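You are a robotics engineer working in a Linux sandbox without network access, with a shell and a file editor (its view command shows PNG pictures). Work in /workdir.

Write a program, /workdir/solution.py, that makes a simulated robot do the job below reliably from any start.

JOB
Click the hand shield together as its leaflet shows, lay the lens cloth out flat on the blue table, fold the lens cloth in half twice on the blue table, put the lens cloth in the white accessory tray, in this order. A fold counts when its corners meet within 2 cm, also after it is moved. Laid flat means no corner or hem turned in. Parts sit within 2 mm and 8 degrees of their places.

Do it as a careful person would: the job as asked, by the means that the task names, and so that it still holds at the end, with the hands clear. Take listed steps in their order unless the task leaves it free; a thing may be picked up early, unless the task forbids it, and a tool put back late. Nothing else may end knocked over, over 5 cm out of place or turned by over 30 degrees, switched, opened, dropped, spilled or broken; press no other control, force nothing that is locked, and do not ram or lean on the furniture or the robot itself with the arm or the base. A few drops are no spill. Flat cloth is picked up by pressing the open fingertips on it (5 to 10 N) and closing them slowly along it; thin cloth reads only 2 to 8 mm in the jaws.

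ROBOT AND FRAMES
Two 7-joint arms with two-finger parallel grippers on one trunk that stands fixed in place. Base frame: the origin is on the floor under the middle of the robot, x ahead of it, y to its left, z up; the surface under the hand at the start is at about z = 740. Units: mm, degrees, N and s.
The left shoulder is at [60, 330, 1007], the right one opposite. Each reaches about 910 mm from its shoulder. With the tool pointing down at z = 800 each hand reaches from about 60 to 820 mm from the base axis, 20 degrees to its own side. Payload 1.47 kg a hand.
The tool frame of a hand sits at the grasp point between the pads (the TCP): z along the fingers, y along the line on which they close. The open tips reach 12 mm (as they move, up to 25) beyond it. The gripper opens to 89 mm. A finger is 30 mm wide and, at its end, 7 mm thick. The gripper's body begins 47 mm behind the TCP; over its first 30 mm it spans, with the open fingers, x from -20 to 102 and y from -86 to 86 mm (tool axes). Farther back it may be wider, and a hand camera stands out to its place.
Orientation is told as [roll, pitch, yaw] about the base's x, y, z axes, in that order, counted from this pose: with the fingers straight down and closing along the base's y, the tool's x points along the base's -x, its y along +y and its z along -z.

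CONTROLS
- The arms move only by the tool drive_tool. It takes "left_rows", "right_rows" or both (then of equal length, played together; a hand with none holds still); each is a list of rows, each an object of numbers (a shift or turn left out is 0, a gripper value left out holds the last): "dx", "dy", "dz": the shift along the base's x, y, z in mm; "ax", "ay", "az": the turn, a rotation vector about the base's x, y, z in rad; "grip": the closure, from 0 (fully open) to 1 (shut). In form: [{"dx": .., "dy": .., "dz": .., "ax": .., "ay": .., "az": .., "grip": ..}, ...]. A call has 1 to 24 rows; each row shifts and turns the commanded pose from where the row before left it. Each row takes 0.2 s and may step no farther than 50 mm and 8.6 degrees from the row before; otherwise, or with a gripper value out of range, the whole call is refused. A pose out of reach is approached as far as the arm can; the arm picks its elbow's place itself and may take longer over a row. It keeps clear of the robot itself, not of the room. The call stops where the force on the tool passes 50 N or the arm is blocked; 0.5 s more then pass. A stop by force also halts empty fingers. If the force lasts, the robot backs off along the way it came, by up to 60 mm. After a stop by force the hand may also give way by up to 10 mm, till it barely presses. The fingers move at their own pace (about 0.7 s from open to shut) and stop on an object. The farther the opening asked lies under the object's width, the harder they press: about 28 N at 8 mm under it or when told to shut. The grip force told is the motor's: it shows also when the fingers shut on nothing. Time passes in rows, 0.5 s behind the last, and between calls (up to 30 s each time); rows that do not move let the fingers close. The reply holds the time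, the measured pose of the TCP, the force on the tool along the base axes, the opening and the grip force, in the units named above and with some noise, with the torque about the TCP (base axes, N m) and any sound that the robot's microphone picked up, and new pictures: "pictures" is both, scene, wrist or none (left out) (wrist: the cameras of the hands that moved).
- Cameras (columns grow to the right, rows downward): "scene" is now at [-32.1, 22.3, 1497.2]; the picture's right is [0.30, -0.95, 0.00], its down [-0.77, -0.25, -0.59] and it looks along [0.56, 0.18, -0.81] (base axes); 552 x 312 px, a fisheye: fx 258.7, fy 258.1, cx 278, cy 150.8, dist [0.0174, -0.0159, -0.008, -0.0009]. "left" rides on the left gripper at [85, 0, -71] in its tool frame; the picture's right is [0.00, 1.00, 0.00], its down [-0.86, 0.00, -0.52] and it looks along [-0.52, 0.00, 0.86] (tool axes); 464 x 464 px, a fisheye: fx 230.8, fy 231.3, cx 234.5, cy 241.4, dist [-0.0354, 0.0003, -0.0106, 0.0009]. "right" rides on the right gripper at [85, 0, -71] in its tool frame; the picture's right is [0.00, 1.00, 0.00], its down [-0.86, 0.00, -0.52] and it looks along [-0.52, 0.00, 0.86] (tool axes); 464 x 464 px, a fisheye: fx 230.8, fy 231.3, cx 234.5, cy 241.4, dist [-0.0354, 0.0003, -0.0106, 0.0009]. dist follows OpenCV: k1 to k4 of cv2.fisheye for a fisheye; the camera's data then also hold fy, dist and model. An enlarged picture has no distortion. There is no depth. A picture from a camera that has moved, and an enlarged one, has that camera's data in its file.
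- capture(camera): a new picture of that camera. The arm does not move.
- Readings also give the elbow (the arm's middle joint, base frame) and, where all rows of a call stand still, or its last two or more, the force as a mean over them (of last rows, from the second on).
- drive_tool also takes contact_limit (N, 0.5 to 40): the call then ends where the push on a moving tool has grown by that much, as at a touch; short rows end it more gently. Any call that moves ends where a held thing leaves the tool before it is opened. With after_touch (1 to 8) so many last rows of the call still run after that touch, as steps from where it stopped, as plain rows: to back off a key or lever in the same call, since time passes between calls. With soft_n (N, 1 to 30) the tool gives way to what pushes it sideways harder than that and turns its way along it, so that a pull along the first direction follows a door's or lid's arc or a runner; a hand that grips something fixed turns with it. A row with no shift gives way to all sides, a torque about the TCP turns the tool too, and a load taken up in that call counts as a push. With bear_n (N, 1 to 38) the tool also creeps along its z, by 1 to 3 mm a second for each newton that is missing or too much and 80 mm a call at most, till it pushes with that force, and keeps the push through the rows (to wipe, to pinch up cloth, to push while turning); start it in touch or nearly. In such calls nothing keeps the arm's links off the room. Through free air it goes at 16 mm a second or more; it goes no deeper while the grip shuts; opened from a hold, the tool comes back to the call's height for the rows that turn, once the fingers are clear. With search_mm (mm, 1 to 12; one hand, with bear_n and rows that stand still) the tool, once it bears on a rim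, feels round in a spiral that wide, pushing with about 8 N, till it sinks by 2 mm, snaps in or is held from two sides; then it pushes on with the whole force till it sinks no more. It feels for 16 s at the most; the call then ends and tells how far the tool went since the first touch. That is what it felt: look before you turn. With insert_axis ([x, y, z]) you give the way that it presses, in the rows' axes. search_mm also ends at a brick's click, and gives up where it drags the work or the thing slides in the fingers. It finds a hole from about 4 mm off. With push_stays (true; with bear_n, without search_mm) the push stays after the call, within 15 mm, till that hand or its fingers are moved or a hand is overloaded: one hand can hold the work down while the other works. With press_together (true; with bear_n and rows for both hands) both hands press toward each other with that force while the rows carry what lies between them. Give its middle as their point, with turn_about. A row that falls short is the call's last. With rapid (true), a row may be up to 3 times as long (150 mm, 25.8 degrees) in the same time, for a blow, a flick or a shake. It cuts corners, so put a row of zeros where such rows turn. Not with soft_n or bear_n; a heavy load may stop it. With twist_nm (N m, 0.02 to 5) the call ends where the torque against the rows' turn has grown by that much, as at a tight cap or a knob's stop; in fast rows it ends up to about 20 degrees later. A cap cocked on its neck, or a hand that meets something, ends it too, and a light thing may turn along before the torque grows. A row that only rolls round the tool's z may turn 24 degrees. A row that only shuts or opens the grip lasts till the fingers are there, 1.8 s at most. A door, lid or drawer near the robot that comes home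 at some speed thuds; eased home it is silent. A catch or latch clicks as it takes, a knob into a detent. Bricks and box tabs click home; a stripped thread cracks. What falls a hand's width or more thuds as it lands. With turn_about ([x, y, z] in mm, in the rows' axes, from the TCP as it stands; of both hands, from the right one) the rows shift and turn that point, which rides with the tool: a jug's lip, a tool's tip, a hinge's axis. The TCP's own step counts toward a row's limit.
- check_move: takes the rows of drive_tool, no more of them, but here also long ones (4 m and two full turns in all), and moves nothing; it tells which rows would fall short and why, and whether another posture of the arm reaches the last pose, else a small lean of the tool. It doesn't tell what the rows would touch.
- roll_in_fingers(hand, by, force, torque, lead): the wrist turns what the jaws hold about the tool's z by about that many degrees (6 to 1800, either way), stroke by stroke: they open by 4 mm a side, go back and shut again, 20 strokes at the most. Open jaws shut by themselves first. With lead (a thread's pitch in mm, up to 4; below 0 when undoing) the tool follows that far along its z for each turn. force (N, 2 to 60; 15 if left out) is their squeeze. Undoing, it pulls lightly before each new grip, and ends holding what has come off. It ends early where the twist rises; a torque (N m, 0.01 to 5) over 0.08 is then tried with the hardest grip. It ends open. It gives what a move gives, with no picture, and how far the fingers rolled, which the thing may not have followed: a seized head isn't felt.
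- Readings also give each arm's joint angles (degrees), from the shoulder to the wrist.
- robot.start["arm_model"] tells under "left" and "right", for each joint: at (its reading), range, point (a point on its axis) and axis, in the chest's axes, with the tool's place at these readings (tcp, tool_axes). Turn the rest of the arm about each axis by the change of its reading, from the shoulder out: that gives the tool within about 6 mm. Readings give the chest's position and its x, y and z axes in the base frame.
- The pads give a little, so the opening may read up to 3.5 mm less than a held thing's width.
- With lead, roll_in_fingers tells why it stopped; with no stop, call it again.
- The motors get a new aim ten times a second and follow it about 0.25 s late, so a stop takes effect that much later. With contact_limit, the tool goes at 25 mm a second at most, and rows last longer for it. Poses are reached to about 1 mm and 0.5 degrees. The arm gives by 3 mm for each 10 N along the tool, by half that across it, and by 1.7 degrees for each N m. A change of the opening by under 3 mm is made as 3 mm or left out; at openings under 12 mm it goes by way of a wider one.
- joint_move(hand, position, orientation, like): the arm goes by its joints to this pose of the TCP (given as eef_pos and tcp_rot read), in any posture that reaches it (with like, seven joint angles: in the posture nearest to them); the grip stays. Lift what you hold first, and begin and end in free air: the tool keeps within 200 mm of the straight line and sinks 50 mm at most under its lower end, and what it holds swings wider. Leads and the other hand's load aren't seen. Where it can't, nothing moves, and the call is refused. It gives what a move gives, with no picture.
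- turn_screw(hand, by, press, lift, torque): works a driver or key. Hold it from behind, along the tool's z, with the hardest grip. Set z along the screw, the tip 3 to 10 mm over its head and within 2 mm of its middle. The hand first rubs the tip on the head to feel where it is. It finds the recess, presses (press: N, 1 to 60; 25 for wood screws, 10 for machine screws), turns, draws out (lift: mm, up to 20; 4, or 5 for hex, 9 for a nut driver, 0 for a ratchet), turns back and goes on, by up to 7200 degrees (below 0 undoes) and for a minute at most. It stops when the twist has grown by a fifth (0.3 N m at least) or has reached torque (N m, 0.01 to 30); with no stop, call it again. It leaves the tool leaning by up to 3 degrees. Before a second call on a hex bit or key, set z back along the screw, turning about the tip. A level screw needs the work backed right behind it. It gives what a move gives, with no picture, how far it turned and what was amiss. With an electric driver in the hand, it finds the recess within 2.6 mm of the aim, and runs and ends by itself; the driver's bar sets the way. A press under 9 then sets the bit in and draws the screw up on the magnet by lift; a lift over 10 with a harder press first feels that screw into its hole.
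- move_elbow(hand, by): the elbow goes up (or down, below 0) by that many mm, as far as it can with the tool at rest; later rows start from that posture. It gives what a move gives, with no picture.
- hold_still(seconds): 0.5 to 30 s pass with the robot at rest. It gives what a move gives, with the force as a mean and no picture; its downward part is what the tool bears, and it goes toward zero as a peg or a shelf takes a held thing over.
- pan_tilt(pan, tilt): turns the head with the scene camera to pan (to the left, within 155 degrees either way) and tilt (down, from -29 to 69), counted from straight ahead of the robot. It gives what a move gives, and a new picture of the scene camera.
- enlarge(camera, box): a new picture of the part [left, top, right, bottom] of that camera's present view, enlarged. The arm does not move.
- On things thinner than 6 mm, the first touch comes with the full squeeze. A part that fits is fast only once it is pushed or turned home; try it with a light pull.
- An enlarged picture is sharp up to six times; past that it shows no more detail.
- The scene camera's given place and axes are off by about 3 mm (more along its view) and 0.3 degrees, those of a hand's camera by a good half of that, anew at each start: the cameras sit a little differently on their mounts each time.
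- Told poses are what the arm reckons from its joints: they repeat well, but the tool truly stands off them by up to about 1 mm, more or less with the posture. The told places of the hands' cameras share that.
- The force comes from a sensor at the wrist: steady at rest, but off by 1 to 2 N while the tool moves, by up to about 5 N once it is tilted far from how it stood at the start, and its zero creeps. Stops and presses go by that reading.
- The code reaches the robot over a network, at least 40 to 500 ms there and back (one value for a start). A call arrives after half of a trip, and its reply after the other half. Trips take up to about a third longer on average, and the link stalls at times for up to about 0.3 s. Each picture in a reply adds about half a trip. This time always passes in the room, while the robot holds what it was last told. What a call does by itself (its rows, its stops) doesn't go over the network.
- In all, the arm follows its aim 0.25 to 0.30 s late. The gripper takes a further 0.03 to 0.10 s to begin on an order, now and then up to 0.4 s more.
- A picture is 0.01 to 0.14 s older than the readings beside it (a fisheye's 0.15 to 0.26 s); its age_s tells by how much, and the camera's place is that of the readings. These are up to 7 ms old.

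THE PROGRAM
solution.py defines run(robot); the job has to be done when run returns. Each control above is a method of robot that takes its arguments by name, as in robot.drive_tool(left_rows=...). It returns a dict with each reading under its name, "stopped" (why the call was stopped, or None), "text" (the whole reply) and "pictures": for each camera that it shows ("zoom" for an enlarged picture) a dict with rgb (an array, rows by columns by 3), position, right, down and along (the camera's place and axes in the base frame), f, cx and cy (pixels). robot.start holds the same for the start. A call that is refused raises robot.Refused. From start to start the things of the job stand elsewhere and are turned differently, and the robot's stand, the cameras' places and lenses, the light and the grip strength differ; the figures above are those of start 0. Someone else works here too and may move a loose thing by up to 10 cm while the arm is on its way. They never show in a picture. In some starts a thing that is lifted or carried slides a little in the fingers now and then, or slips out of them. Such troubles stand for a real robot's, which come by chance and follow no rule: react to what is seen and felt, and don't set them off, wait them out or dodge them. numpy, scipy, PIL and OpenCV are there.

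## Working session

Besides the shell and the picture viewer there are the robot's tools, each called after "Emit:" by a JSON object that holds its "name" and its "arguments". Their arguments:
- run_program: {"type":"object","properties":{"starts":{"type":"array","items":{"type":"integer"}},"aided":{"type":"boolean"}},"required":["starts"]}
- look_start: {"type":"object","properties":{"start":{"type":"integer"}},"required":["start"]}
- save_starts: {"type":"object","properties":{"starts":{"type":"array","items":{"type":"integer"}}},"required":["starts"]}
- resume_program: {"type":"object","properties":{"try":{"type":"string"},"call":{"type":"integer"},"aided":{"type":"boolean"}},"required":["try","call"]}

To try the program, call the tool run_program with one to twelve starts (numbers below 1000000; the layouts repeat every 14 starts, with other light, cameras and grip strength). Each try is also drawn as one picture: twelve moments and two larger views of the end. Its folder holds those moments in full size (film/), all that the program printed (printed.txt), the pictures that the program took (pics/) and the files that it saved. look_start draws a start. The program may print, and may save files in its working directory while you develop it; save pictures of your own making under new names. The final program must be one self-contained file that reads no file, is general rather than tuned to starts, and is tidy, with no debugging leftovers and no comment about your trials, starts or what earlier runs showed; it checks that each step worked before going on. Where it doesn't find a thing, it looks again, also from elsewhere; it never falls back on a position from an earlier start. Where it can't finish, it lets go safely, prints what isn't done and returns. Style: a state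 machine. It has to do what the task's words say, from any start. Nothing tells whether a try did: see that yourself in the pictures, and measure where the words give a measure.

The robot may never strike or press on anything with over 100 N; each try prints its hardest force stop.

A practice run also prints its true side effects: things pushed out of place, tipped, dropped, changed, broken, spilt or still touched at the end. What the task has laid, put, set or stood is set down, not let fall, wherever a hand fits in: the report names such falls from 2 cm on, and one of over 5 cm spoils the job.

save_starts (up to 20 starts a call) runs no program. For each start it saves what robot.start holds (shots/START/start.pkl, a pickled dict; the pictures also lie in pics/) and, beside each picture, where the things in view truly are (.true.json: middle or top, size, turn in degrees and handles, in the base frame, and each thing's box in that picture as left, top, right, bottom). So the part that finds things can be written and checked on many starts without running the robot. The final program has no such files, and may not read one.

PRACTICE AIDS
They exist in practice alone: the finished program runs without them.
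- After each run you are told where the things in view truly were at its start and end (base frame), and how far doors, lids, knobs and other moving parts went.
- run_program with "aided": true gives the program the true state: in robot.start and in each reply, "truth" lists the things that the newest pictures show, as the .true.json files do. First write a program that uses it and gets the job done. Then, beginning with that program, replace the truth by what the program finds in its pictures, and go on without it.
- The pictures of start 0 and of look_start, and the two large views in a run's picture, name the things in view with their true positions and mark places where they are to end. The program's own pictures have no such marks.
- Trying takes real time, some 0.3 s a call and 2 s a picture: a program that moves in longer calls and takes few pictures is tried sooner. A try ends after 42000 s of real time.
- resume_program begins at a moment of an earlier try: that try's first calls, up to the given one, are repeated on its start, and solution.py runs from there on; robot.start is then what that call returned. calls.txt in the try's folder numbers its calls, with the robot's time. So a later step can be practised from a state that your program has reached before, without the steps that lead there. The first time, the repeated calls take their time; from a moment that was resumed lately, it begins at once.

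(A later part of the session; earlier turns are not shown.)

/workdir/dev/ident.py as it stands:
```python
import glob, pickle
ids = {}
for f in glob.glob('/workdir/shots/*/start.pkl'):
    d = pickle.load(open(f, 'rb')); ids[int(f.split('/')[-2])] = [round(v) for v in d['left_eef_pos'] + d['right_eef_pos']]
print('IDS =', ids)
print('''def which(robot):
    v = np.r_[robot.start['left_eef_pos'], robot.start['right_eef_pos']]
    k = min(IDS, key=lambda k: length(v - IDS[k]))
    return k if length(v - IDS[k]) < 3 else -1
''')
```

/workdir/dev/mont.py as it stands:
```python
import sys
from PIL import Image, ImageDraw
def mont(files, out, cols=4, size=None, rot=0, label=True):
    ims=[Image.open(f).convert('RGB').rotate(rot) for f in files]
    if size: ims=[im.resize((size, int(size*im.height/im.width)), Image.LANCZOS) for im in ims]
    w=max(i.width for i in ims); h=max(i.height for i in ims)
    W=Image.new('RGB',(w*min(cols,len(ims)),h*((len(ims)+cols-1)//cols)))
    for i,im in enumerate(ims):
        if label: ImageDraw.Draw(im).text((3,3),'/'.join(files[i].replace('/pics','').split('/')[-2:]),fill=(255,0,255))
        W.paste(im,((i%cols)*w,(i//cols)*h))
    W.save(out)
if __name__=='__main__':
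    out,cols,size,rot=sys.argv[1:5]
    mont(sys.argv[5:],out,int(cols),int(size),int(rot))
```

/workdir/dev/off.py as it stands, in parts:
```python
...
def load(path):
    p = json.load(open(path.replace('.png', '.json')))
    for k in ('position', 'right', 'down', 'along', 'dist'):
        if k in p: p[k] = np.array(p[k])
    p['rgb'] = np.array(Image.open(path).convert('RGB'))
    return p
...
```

```bash
cd /workdir
cat dev/e4.py; ls runs/008_start2/pics/*.png runs/004_start0/pics/*.png runs/004_start1/pics/*.png | tr '\n' ' '; python3 -c "
import json;T=json.load(open('shots/2/pics/000_scene.true.json'));print(json.dumps(T)[:3500])"
```

```text
def yellow(rgb):
    c = cv2.GaussianBlur(rgb, (3, 3), 0).astype(float)
    return (np.minimum(c[..., 0], c[..., 1] * 1.25) - c[..., 2] > 0.3 * c.max(2)) & (c[..., 1] > 0.68 * c[..., 0]) & (c[..., 0] > 40)
def overhead(rig, arm, xy, h=330, half=190, tag=''):
    az = bearing(np.asarray(xy[:2]) - arm.model.shoulder[:2])
    R = tool(180, 6, 0)
    arm.travel(at(xy, 740 + h) - R @ CAMERA_IN_TOOL + [20, 0, 0], R)
    pic = rig.close_up(arm, square(xy, half, 740)); t = ct(rig.seen, tag)
    keep('over_%s' % tag, (pic, t))
    return pic, t
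def cloth_exp(rig, opening, across, inset, bear):
    L, R = rig.left, rig.right
    t = ct(rig.robot.start); c = np.array(t['own_corners'][0]); m = np.array(t['centre'])
    side = frame([.55, .83, -.12], np.array([-.83, .55, 0]))
    if side[2, 0] < 0: side = side @ turn(UP, 180)
    R.travel([360, 60, 1035], side)
    pic, t = overhead(rig, L, m, tag='0')
    plan = Plan(pic, c, 30, 742, .5); mask = yellow(plan.rgb) & (np.hypot(plan.x - c[0], plan.y - c[1]) < 22)
    d = unit([plan.x[mask].mean() - c[0], plan.y[mask].mean() - c[1]])
    g = c[:2] + d * inset
    yaw = 180 + wrap(bearing(d) + (0 if across else 90) - 180, 180)
    log('corner', c, d, yaw)
    Rg = tool(yaw)
    L.travel(at(g, 850), Rg)
    L.move(at(g, 772), opening=opening)
    L.move(at(g, 750), contact_limit=6)
    rig.enlarge('left', [130, 200, 340, 380])
    rows = [dict(grip=grip_for(o), dx=.01) for o in np.linspace(opening, 0, 5)[1:]] + [{'dx': .01}] * 2
    L.drive(rows, **({'bear_n': 7} if bear else {}))
    rig.enlarge('left', [130, 200, 340, 380])
    L.drive(L.rows(at(g, 900)) + L.rows([500, 290, 1200]))
    if L.opening < 0.3: log('missed'); rig.capture('scene'); ct(rig.seen); return
    for k in range(4):
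        if k: L.move(axes=tool(yaw + (1 if yaw < 180 else -1) * 50 * k))
        pic = rig.close_up(R, np.r_[square([500, 290], 110, 1200), square([500, 290], 110, 760)]); keep('hang%d' % k, (pic, ct(rig.seen), L.position, L.axes))
    L.drive(L.rows([645, 320, 1130]) + L.rows([600, 320, 950]) + L.rows([420, 320, 785]))
    L.drive(L.rows(opening=30) + L.rows([420, 320, 860]))
    overhead(rig, L, [560, 320], tag='1')
def asm_exp(rig):
    S = rig.robot.start
    rig.capture('scene'); T = rig.seen['truth']
    shell = np.array(truth(rig.seen, 'hand shield')['centre'])
    W = shell[:2] + [45.5, 0]; K = shell[:2] + [-59.5, 0]
    arm = rig.left if shell[1] > 120 else rig.right
    other = rig.right if arm is rig.left else rig.left
    other.move([350, 450 * np.sign(other.model.shoulder[1]), 1050])
    yaw = 90 if arm is rig.left else -90
    Rg = tool(yaw)
    glasses = sorted([t['centre'] for t in T if 'glass' in t['name'] and 'retainer' not in t['name']])
    B = shell[:2] + [-120, -90]
    arm.travel(at(shell[:2] + [-34, -128], 880), Rg)
    B = shell[:2] + [105, -122]
    for o in (88, 75, 63, 51, 28, 0):
        B = shell[:2] + [-90, -122]
        arm.move(at(B, 840), tool(yaw + 90 if yaw > 0 else yaw - 90) if False else Rg, opening=o)
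        break
    for k, G in enumerate(glasses):
        arm.move(at(G, 840), Rg, opening=66)
        keep('glass%d' % k, rig.close_up(arm, square(G, 75, 760)))
        arm.move(at(G, 779))
        if k == 0:
            arm.move(at(G, 765), contact_limit=4); arm.move(at(G, 779))
        arm.move(opening=46)
        arm.drive(arm.rows(at(G, 830)) + arm.rows(at(W, 830)))
        keep('over%d' % k, (rig.close_up(arm, np.r_[square(W, 70, 770), square(W, 70, 810)]), arm.position, arm.axes))
        arm.move(at(W, 800))
        keep('near%d' % k, (rig.close_up(arm, np.r_[square(W, 70, 770)]), arm.position, arm.axes))
        arm.move(at(W, 770), contact_limit=6)
        rig.close_up(arm, square(W, 70, 770)); log([t for t in rig.seen['truth'] if 'glass' in t['name']])
        arm.move(opening=62)
        arm.move(at(W, 840))
        keep('after%d' % k, rig.close_up(arm, square(W, 75, 770))); log([t for t in rig.seen['truth'] if 'glass' in t['name']])
    t = [t for t in T if 'retainer' in t['name']][0]
    Rr = tool(yaw + wrap(t['yaw'] + 0 - yaw, 180))
    arm.move(at(t['centre'], 860), Rr, opening=70)
    keep('ret', rig.close_up(arm, square(t['centre'], 80, 760)))
    arm.move(at(t['centre'], 779)); arm.move(opening=44)
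    arm.drive(arm.rows(at(t['centre'], 840)) + arm.rows(at(W, 840), Rg) + arm.rows(at(W, 806)))
    keep('near3', (rig.close_up(arm, np.r_[square(W, 70, 770)]), arm.position, arm.axes))
    arm.move(at(W, 780), contact_limit=8)
    arm.move(at(W, 775), contact_limit=15)
    arm.move(at(W, 775), contact_limit=15)
    arm.move(opening=62); arm.move(at(W, 840))
    keep('after3', rig.close_up(arm, square(W, 75, 770)))
    t = [t for t in T if 'grip' in t['name']][0]; G = np.array(t['centre'][:2]) + [0, 33]
    arm.move(at(G, 870), Rg, opening=50)
    keep('grip', rig.close_up(arm, square(t['centre'], 80, 770)))
    arm.move(at(G, 797)); arm.move(opening=10)
    arm.move(at(G, 860))
    Rk = turn(UP, -90) @ Rg
    if not arm.passable(at(K, 860), Rk): log('not passable')
    arm.travel(at(K, 860), Rk); arm.move(at(K, 817))
    keep('near4', (rig.close_up(arm, np.r_[square(K, 70, 770)]), arm.position, arm.axes))
    arm.move(at(K, 790), contact_limit=8)
    arm.move(at(K, 785), contact_limit=15)
    arm.move(at(K, 785), contact_limit=15)
    arm.move(opening=50); arm.move(at(K, 880))
    keep('after4', rig.close_up(arm, square(K, 110, 770)))
    B = shell[:2] + [-150, -130]
    arm.travel(at(B, 850), Rg)
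    for o in (88, 75, 63, 51, 28, 0):
        arm.move(at(B, 785), opening=o); arm.move(at(B, 750), contact_limit=3); log('touch', o, arm.opening, arm.position[2], arm.force[2]); arm.move(at(B, 785))
def run(robot):
    rig = Rig(robot); k = which(robot); log(os.getcwd(), k)
    V = {1: (22, False, 24, True), 5: (22, True, 24, True), 8: (16, False, 20, False), 12: (16, True, 20, False), 4: (22, True, 22, False), 7: (22, False, 24, False), 11: (14, True, 15, True), 13: (28, True, 26, True)}
    if k in V: cloth_exp(rig, *V[k])
    else: asm_exp(rig)
runs/004_start0/pics/000_left.png runs/004_start0/pics/000_right.png runs/004_start0/pics/000_scene.png runs/004_start0/pics/003_scene.png runs/004_start0/pics/004_zoom.png runs/004_start0/pics/005_zoom.png runs/004_start0/pics/006_zoom.png runs/004_start0/pics/007_zoom.png runs/004_start0/pics/008_zoom.png runs/004_start0/pics/012_right.png runs/004_start0/pics/013_zoom.png runs/004_start0/pics/017_right.png runs/004_start0/pics/019_zoom.png runs/004_start0/pics/024_right.png runs/004_start0/pics/025_zoom.png runs/004_start0/pics/031_right.png runs/004_start0/pics/032_zoom.png runs/004_start1/pics/000_left.png runs/004_start1/pics/000_right.png runs/004_start1/pics/000_scene.png runs/004_start1/pics/003_scene.png runs/004_start1/pics/004_zoom.png runs/004_start1/pics/005_zoom.png runs/004_start1/pics/006_zoom.png runs/004_start1/pics/007_zoom.png runs/004_start1/pics/008_zoom.png runs/004_start1/pics/011_right.png runs/004_start1/pics/012_zoom.png runs/004_start1/pics/017_right.png runs/004_start1/pics/018_zoom.png runs/004_start1/pics/023_right.png runs/004_start1/pics/024_zoom.png runs/004_start1/pics/029_right.png runs/004_start1/pics/030_zoom.png runs/004_start1/pics/035_right.png runs/004_start1/pics/036_zoom.png runs/008_start2/pics/000_left.png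 runs/008_start2/pics/000_right.png runs/008_start2/pics/000_scene.png runs/008_start2/pics/001_scene.png runs/008_start2/pics/007_zoom.png runs/008_start2/pics/014_zoom.png runs/008_start2/pics/017_zoom.png runs/008_start2/pics/019_zoom.png runs/008_start2/pics/022_zoom.png runs/008_start2/pics/025_zoom.png runs/008_start2/pics/029_zoom.png runs/008_start2/pics/032_zoom.png runs/008_start2/pics/034_zoom.png runs/008_start2/pics/037_zoom.png runs/008_start2/pics/040_zoom.png runs/008_start2/pics/044_zoom.png runs/008_start2/pics/047_zoom.png runs/008_start2/pics/049_zoom.png runs/008_start2/pics/052_zoom.png runs/008_start2/pics/055_zoom.png runs/008_start2/pics/060_zoom.png runs/008_start2/pics/067_zoom.png runs/008_start2/pics/069_zoom.png runs/008_start2/pics/076_zoom.png runs/008_start2/pics/083_zoom.png {"time_s": 0.0, "things": [{"name": "clear cover glass", "centre": [640.0, 12.0, 759.0], "size": [108.0, 51.0, 3.0], "yaw": -90.0, "tilt": 0, "foot_top_z": [758.0, 761.0], "box": [308, 130, 338, 146]}, {"name": "dark green filter glass", "centre": [560.0, 12.0, 759.0], "size": [108.0, 51.0, 3.0], "yaw": -90.0, "tilt": 0, "foot_top_z": [758.0, 761.0], "box": [304, 146, 335, 161]}, {"name": "clear cover glass", "centre": [480.0, 12.0, 759.0], "size": [108.0, 51.0, 3.0], "yaw": -90.0, "tilt": 0, "foot_top_z": [758.0, 761.0], "box": [299, 161, 333, 181]}, {"name": "yellow glass retainer", "centre": [383.0, -55.0, 756.0], "size": [108.0, 51.0, 12.0], "yaw": 46.0, "tilt": 0, "foot_top_z": [750.0, 762.0], "box": [314, 183, 349, 217]}, {"name": "black shield grip", "centre": [384.0, 205.0, 771.0], "size": [28.0, 110.0, 42.0], "yaw": 0.0, "tilt": 0, "foot_top_z": [750.0, 792.0], "box": [237, 172, 270, 187]}, {"name": "lens cloth", "centre": [461.0, 463.0, 760.0], "corners": [[519.0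, 377.0, 751.0], [487.0, 577.0, 744.0], [437.0, 580.0, 741.0], [430.0, 335.0, 741.0]], "top_z": 803.0, "own_corners": [[434.0, 566.0, 741.0], [471.0, 438.0, 741.0], [422.0, 347.0, 741.0], [493.0, 382.0, 770.0]], "lies_open": 0.21, "box": [169, 137, 226, 168]}, {"name": "blue table", "top": [670.0, 490.0, 740.0], "size": [1580.0, 700.0], "yaw": -90.0}, {"name": "white accessory tray", "top": [500.0, 763.0, 744.0], "size": [210.0, 210.0], "yaw": -86.0}, {"name": "short kitting board", "centre": [520.0, 130.0, 749.0], "size": [385.0, 330.0, 18.0], "yaw": -90.0, "tilt": 0, "foot_top_z": [740.0, 758.0], "box": [220, 128, 341, 208]}, {"name": "hand shield", "centre": [554.0, 208.0, 766.0], "size": [204.0, 257.0, 32.0], "yaw": -90.0, "tilt": 0, "foot_top_z": [750.0, 782.0], "box": [230, 112, 302, 178]}]}
```

```bash
cd /workdir; python3 dev/mont.py pics/m2.png 5 380 0 $(ls runs/008_start2/pics/*zoom.png | head -15)
```

```text
(no output)
```

View /workdir/pics/m2.png

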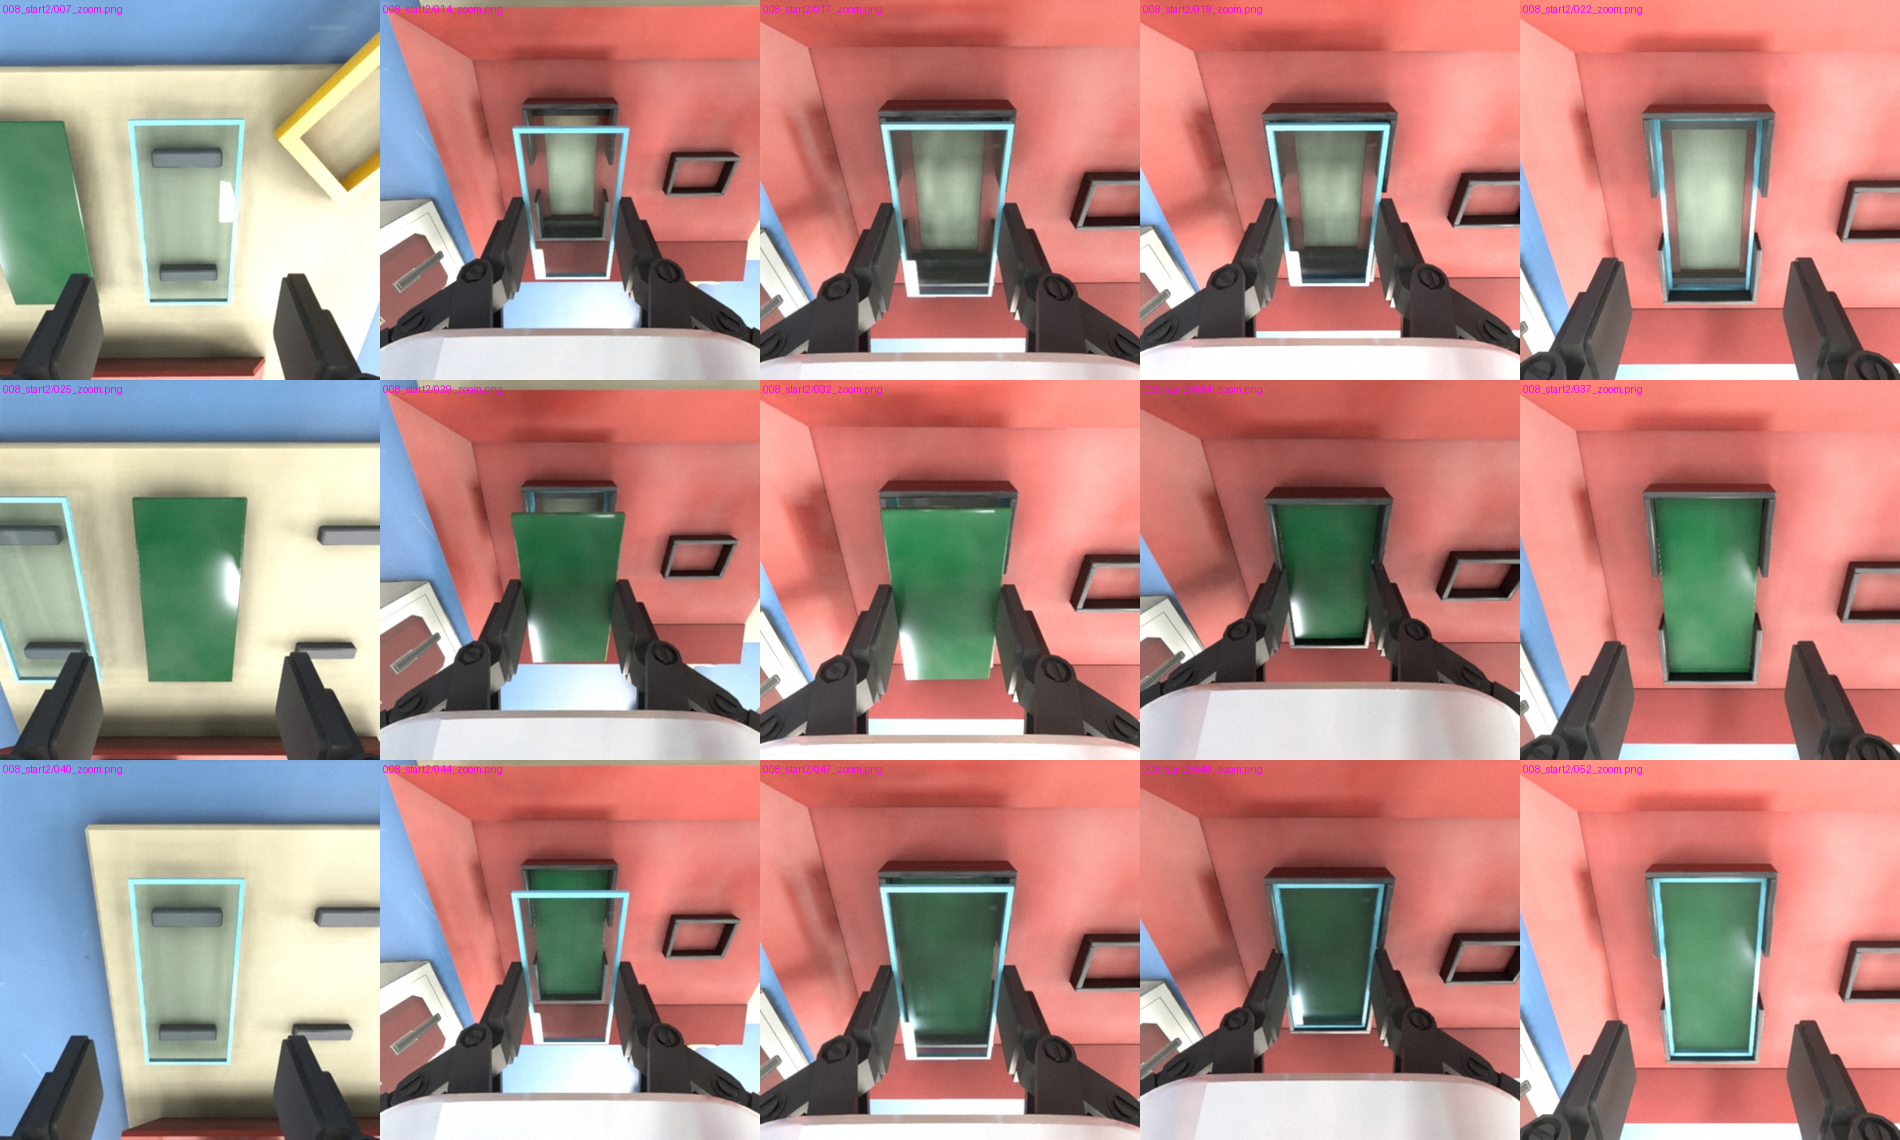

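```bash
cd /workdir; ls dev runs shots
```

```text
dev:
base.py
cal.py
chk.py
cl.py
cl2.py
cl3.py
clear.py
core.py
dbg.py
e1.py
e10.py
e11.py
e12.py
e13.py
e14.py
e15.py
e16.py
e17.py
e18.py
e2.py
e3.py
e4.py
e5.py
e6.py
e7.py
e8.py
e9.py
f2.py
fake.py
ident.py
ids.py
lg.sh
mk.sh
mont.py
off.py
ov.py
sh2.py
shape.py
t1.py
t2.py
t3.py

runs:
002_start1
003_start1
004_start0
004_start1
004_start10
006_start1
007_start1
007_start5
008_start1
008_start11
008_start12
008_start13
008_start15
008_start2
008_start4
008_start5
008_start7
008_start8
009_start0
009_start1
009_start10
009_start11
009_start2
009_start3
009_start4
009_start5
009_start6
009_start7
009_start8
009_start9
010_start6
011_start0
011_start1
011_start10
011_start11
011_start2
011_start3
011_start4
011_start5
011_start6
011_start7
011_start8
011_start9
012_start1
013_start0
013_start1
013_start10
013_start11
013_start2
013_start3
013_start4
013_start5
013_start6
013_start7
013_start8
013_start9
014_start2
015_start2
016_start2
017_start2
018_start2
019_start2
020_start2
021_start2
022_start2
023_start2

shots:
0
1
10
11
12
13
14
1400
1410
15
2
24
28
3
38
4
5
6
7
8
9
```

```bash
cd /workdir/dev; cat core.py dbg.py ids.py mk.sh
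```

```text
import math

import cv2
import numpy as np
from scipy import ndimage, optimize
from scipy.spatial.transform import Rotation

DOWN = np.diag([-1.0, 1.0, -1.0])
UP = np.array([0.0, 0.0, 1.0])
CAMERA_IN_TOOL = np.array([85.0, 0.0, -71.0])


class Trouble(Exception):
    """A step did not work."""


# ---------------------------------------------------------------- geometry

def unit(v):
    v = np.asarray(v, float)
    return v / max(np.linalg.norm(v), 1e-9)


def length(v):
    return float(np.linalg.norm(v))


def at(xy, z):
    return np.array([xy[0], xy[1], z], float)


def heading(degrees):
    return np.array([math.cos(math.radians(degrees)), math.sin(math.radians(degrees))])


def bearing(v):
    return math.degrees(math.atan2(v[1], v[0]))


def wrap(degrees, period=360.0):
    return (degrees + period / 2) % period - period / 2


def turn(axis, degrees):
    return Rotation.from_rotvec(unit(axis) * math.radians(degrees)).as_matrix()


def rotvec(matrix):
    return Rotation.from_matrix(matrix).as_rotvec()


def tool(yaw, lean=0.0, toward=0.0):
    """Fingers down, turned by yaw, then leant so that they point toward a bearing."""
    return turn(at(heading(toward - 90), 0), lean) @ turn(UP, yaw) @ DOWN


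def frame(along, closing):
    """The tool's axes from the way the fingers point and the line on which they close."""
    z = unit(along)
    y = unit(closing - z * np.dot(closing, z))
    return np.column_stack([np.cross(y, z), y, z])


def angles_of(axes):
    return [float(a) for a in Rotation.from_matrix(axes @ DOWN.T).as_euler("xyz", degrees=True)]


def grip_for(opening):
    return float(np.clip(1 - opening / 88.8, 0, 1))


# ---------------------------------------------------------------- cameras

def project(pic, points):
    d = np.asarray(points, float) - pic["position"]
    x, y, z = d @ pic["right"], d @ pic["down"], d @ pic["along"]
    if pic.get("model") == "fisheye":
        r = np.maximum(np.hypot(x, y), 1e-9)
        t = np.arctan2(r, z)
        s = t * np.polyval(np.r_[pic["dist"][::-1], 1], t * t) / r
    else:
        s = 1 / np.maximum(z, 1e-6)
    return np.stack([pic["cx"] + pic["f"] * x * s, pic["cy"] + pic.get("fy", pic["f"]) * y * s], -1)


def rays(pic, pixels):
    pixels = np.asarray(pixels, float)
    x = (pixels[..., 0] - pic["cx"]) / pic["f"]
    y = (pixels[..., 1] - pic["cy"]) / pic.get("fy", pic["f"])
    z = np.ones_like(x)
    if pic.get("model") == "fisheye":
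        r = np.maximum(np.hypot(x, y), 1e-9)
        t = r.copy()
        for _ in range(8):
            t = r / np.polyval(np.r_[pic["dist"][::-1], 1], np.minimum(t, 1.5) ** 2)
        x, y, z = x * np.sin(t) / r, y * np.sin(t) / r, np.cos(t)
    d = x[..., None] * pic["right"] + y[..., None] * pic["down"] + z[..., None] * pic["along"]
    return d / np.linalg.norm(d, axis=-1, keepdims=True)


def on_plane(pic, pixels, z):
    d = rays(pic, pixels)
    return pic["position"] + d * ((z - pic["position"][2]) / d[..., 2])[..., None]


def box_round(pic, points):
    """The part of the picture that holds these points."""
    pixels = project(pic, points)
    height, width = pic["rgb"].shape[:2]
    low = np.clip(pixels.min(0), 0, [width - 20, height - 20])
    high = np.clip(pixels.max(0), low + 20, [width, height])
    return [int(low[0]), int(low[1]), int(high[0]), int(high[1])]


def square(centre, half, z):
    return np.array([[centre[0] + a * half, centre[1] + b * half, z] for a in (-1, 0, 1) for b in (-1, 0, 1)])


class Plan:
    """A picture redrawn on a level plane as seen from above: rows run along x, columns along y."""

    def __init__(self, pic, centre, half, z, step=1.0):
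        self.pic, self.z, self.step = pic, z, step
        half = np.broadcast_to(half, 2)
        self.origin = np.asarray(centre[:2], float) - half
        i, j = np.mgrid[:int(2 * half[0] / step) + 1, :int(2 * half[1] / step) + 1]
        self.x, self.y = self.origin[0] + i * step, self.origin[1] + j * step
        pixels = project(pic, np.dstack([self.x, self.y, np.full(i.shape, z)])).astype(np.float32)
        height, width = pic["rgb"].shape[:2]
        self.seen = (pixels >= 0).all(2) & (pixels[..., 0] <= width - 1) & (pixels[..., 1] <= height - 1)
        self.rgb = cv2.remap(np.ascontiguousarray(pic["rgb"]), pixels[..., 0], pixels[..., 1], cv2.INTER_LINEAR)

    def place(self, cells):
        """Base x, y of (column, row) cells."""
        return self.origin + np.asarray(cells, float)[..., ::-1] * self.step

    def cell(self, xy):
        return ((np.asarray(xy, float)[..., :2] - self.origin) / self.step)[..., ::-1]


# ---------------------------------------------------------------- arms

class Kinematics:
    """The arm's own model: where the tool is for given joints, and the reverse."""

    def __init__(self, model, chest, chest_axes):
        axes = np.array(chest_axes, float).T
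        self.zero = np.radians(model["at"])
        self.limits = np.radians(model["range"])
        self.points = np.array(model["point"]) @ axes.T + chest
        self.axes = np.array([unit(axes @ a) for a in model["axis"]])
        self.tcp = axes @ model["tcp"] + chest
        self.tool = axes @ np.array(model["tool_axes"]).T
        self.shoulder = self.points[0]

    def forward(self, joints):
        spin, shift = np.eye(3), np.zeros(3)
        points, axes = [], []
        turns = Rotation.from_rotvec(self.axes * (joints - self.zero)[:, None]).as_matrix()
        for point, axis, step in zip(self.points, self.axes, turns):
            points.append(spin @ point + shift)
            axes.append(spin @ axis)
            shift = shift + spin @ (point - step @ point)
            spin = spin @ step
        return spin @ self.tcp + shift, spin @ self.tool, np.array(points), np.array(axes)

    def solve(self, position, axes, seed):
        """Joints near the seed that reach the pose, or None."""
        joints = np.array(seed, float)
        for _ in range(60):
            p, r, points, joint_axes = self.forward(joints)
            error = np.r_[(position - p) / 300, rotvec(axes @ r.T)]
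            if length(error) < 1e-3:
                return joints
            jacobian = np.vstack([np.cross(joint_axes, p - points).T / 300, joint_axes.T])
            step = jacobian.T @ np.linalg.solve(jacobian @ jacobian.T + 2e-3 * np.eye(6), error)
            joints = joints + step * min(1, 0.4 / max(np.abs(step).max(), 1e-9))
        return None

    def margin(self, joints):
        """Degrees left to the nearest joint limit or to the stretched elbow."""
        room = np.minimum(joints - self.limits[:, 0], self.limits[:, 1] - joints)
        return float(min(np.degrees(room).min(), np.degrees(joints[3]) - 22))

    def posture(self, position, axes):
        """Elbow-up joints for the pose, or None."""
        reach = position - self.shoulder
        first = math.radians(bearing(reach)) * self.axes[0][2]
        best = None
        for last in (-2.0, 0.0, 2.0):
            joints = self.solve(position, axes, [first, 0.3, 0, 1.7, 0, 1.2, last])
            if joints is not None:
                joints[6] = wrap(joints[6], 2 * math.pi)
                cost = abs(joints[2]) + abs(joints[4])
                if self.margin(joints) > 0 and (best is None or cost < best[0]):
                    best = cost, joints
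        return None if best is None else best[1]


class Arm:
    """One arm. It keeps track of the commanded pose, from which drive_tool's rows count."""

    def __init__(self, rig, name):
        start = rig.robot.start
        self.rig, self.name = rig, name
        self.model = Kinematics(rig.arm_model[name], np.array(start["chest position"]), start["chest axes"])
        self.sync()

    def reading(self, key):
        return self.rig.last[f"{self.name}_{key}"]

    @property
    def position(self):
        return np.array(self.reading("eef_pos"), float)

    @property
    def axes(self):
        return Rotation.from_euler("xyz", self.reading("tcp_rot"), degrees=True).as_matrix() @ DOWN

    @property
    def joints(self):
        return np.radians(self.reading("joint angles"))

    @property
    def opening(self):
        return float(self.reading("grip_width"))

    @property
    def force(self):
        return np.array(self.reading("wrist_force"), float)

    def sync(self):
        self.aim, self.aim_axes = self.position, self.axes

    def rows(self, position=None, axes=None, opening=None, speed=240.0, count=None):
        """Rows for a straight move from the commanded pose, which is moved on to its end."""
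        position = self.aim if position is None else np.asarray(position, float)
        axes = self.aim_axes if axes is None else axes
        shift, spin = position - self.aim, rotvec(axes @ self.aim_axes.T)
        count = count or max(1, math.ceil(length(shift) / (0.2 * speed)), math.ceil(length(spin) / 0.145))
        row = dict(zip(("dx", "dy", "dz", "ax", "ay", "az"), map(float, np.r_[shift, spin] / count)))
        if opening is not None:
            row["grip"] = grip_for(opening)
        self.aim, self.aim_axes = position.copy(), axes
        return [dict(row) for _ in range(count)]

    def drive(self, rows, **options):
        return self.rig.drive({self: rows}, **options)

    def move(self, position=None, axes=None, opening=None, speed=240.0, **options):
        return self.drive(self.rows(position, axes, opening, speed), **options)

    def travel(self, position, axes):
        """Go through free air to a pose, by the joints where a straight move would wind up the wrist."""
        position = np.asarray(position, float)
        goal = self.model.posture(position, axes)
        if goal is not None and np.abs(goal - self.joints)[[2, 4]].max() < 0.8 and self.passable(position, axes):
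            return self.move(position, axes)
        like = {} if goal is None else {"like": [float(a) for a in np.degrees(goal)]}
        self.rig.note(self.rig.robot.joint_move(hand=self.name, position=[float(v) for v in position],
                                                orientation=angles_of(axes), **like))
        self.aim, self.aim_axes = position.copy(), axes

    def passable(self, position, axes, joints=None, start=None):
        """The joints at the end of a straight move, if they keep off their limits on the way."""
        joints = self.joints if joints is None else joints
        first, first_axes = start or (self.aim, self.aim_axes)
        spin = rotvec(axes @ first_axes.T)
        count = max(1, math.ceil(length(position - first) / 120), math.ceil(length(spin) / 0.5))
        for s in np.arange(1, count + 1) / count:
            joints = self.model.solve(first + s * (position - first),
                                      Rotation.from_rotvec(s * spin).as_matrix() @ first_axes, joints)
            if joints is None or self.model.margin(joints) < 6:
                return None
        return list(joints)


class Rig:
    """The robot with its two arms and its latest readings."""

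    def __init__(self, robot):
        self.robot, self.last = robot, robot.start
        self.arm_model = robot.start.get("arm_model")
        self.left, self.right = Arm(self, "left"), Arm(self, "right")
        self.lenses = dict(robot.start["pictures"])

    def note(self, reply):
        self.last = {**self.last, **reply}
        return reply

    def drive(self, plan, **options):
        """Play rows for one or both arms; the reply of the last call."""
        count = max(len(rows) for rows in plan.values())
        plan = {arm: rows + [{}] * (count - len(rows)) for arm, rows in plan.items()}
        for first in range(0, count, 24):
            part = {f"{arm.name}_rows": rows[first:first + 24] for arm, rows in plan.items()}
            reply = self.note(self.robot.drive_tool(**part, **options))
            if reply["stopped"]:
                break
        for arm in plan:
            if reply["stopped"] or "bear_n" in options or "soft_n" in options or length(arm.aim - arm.position) > 12:
                arm.sync()
        return reply

    def capture(self, camera):
        self.seen = self.robot.capture(camera=camera)
        return self.seen["pictures"][camera]

    def enlarge(self, camera, box):
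        self.seen = self.robot.enlarge(camera=camera, box=box)
        return self.seen["pictures"]["zoom"]

    def lens(self, arm):
        """The data of a hand's camera where it stands now."""
        if arm.name not in self.lenses:
            self.lenses[arm.name] = self.capture(arm.name)
        r, lens = arm.axes, self.lenses[arm.name]
        return dict(lens, position=arm.position + r @ CAMERA_IN_TOOL, right=r[:, 1],
                    down=r @ [-0.856, 0, -0.517], along=r @ [-0.517, 0, 0.856])

    def close_up(self, arm, points):
        return self.enlarge(arm.name, box_round(self.lens(arm), points))
# ---- development only
import os, pickle
def truth(o, name):
    for t in o.get('truth') or []:
        if t['name'] == name: return t
def ct(o, tag=''):
    t = truth(o, 'lens cloth')
    if t: log('   cloth', tag, str(t['own_corners']).replace('.0', ''), t['top_z'], t['lies_open'])
    return t
def log(*a):
    with open('log.txt', 'a') as f: print(*a, file=f)
def keep(name, obj):
    pickle.dump(obj, open(name + '.pkl', 'wb'))
_note = Rig.note
def _n(self, r):
    _note(self, r)
    s = 't%.1f' % r.get('t', -1)
    for a in (self.left, self.right):
        k = np.r_[a.position, a.opening, a.axes.ravel() * 50, a.force]
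        if np.abs(getattr(a, '_k', 1e9) - k).max() > 1.5:
            a._k = k
            s += f" {a.name[0]} {a.reading('eef_pos')} {a.reading('tcp_rot')} F{a.reading('wrist_force')} T{a.reading('torque')} w{a.opening}/{a.reading('grasp_force')} J{[int(j) for j in a.reading('joint angles')]}".replace(', ', ',')
    known = ('t:', 'left_', 'right_', 'chest', 'head', 'pictures', 'left joints', 'right joints')
    extra = [l for l in r.get('text', '').split('\n') if not l.startswith(known)]
    log(s, str(r.get('stopped') or '')[:70], ' | '.join(l[:200] for l in extra if l != r.get('stopped')))
    return r
Rig.note = _n
IDS = {3: [485, 424, 1006, 463, -4, 1035], 8: [405, 224, 1066, 421, -191, 1020], 5: [458, 249, 996, 444, -131, 1008], 9: [419, 384, 1023, 551, -31, 1024], 2: [377, 267, 1094, 389, -47, 1059], 11: [476, 242, 1005, 416, -203, 1090], 13: [432, 167, 1004, 444, -130, 999], 6: [372, 275, 1098, 463, -15, 1004], 14: [497, 376, 1041, 458, -67, 1011], 1410: [441, 421, 1098, 462, -25, 1013], 24: [481, 375, 1027, 389, -43, 1090], 1400: [398, 356, 1056, 391, -28, 1066], 7: [434, 163, 1040, 435, -158, 1062], 0: [427, 428, 1079, 460, -44, 1004], 10: [371, 276, 1082, 390, -40, 1069], 15: [402, 230, 1090, 437, -151, 1044], 12: [401, 231, 1045, 428, -176, 1039], 4: [495, 200, 990, 421, -192, 1069], 38: [492, 431, 1015, 457, -74, 1042], 1: [542, 326, 1006, 439, -146, 1026], 28: [500, 416, 997, 463, -8, 1020]}
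def which(robot):
    v = np.r_[robot.start['left_eef_pos'], robot.start['right_eef_pos']]
    k = min(IDS, key=lambda k: length(v - IDS[k]))
    return k if length(v - IDS[k]) < 3 else -1

#!/bin/bash
cd /workdir/dev; python3 ident.py > ids.py; cat core.py dbg.py ids.py "$@" > ../solution.py; python3 -m py_compile ../solution.py; date
```

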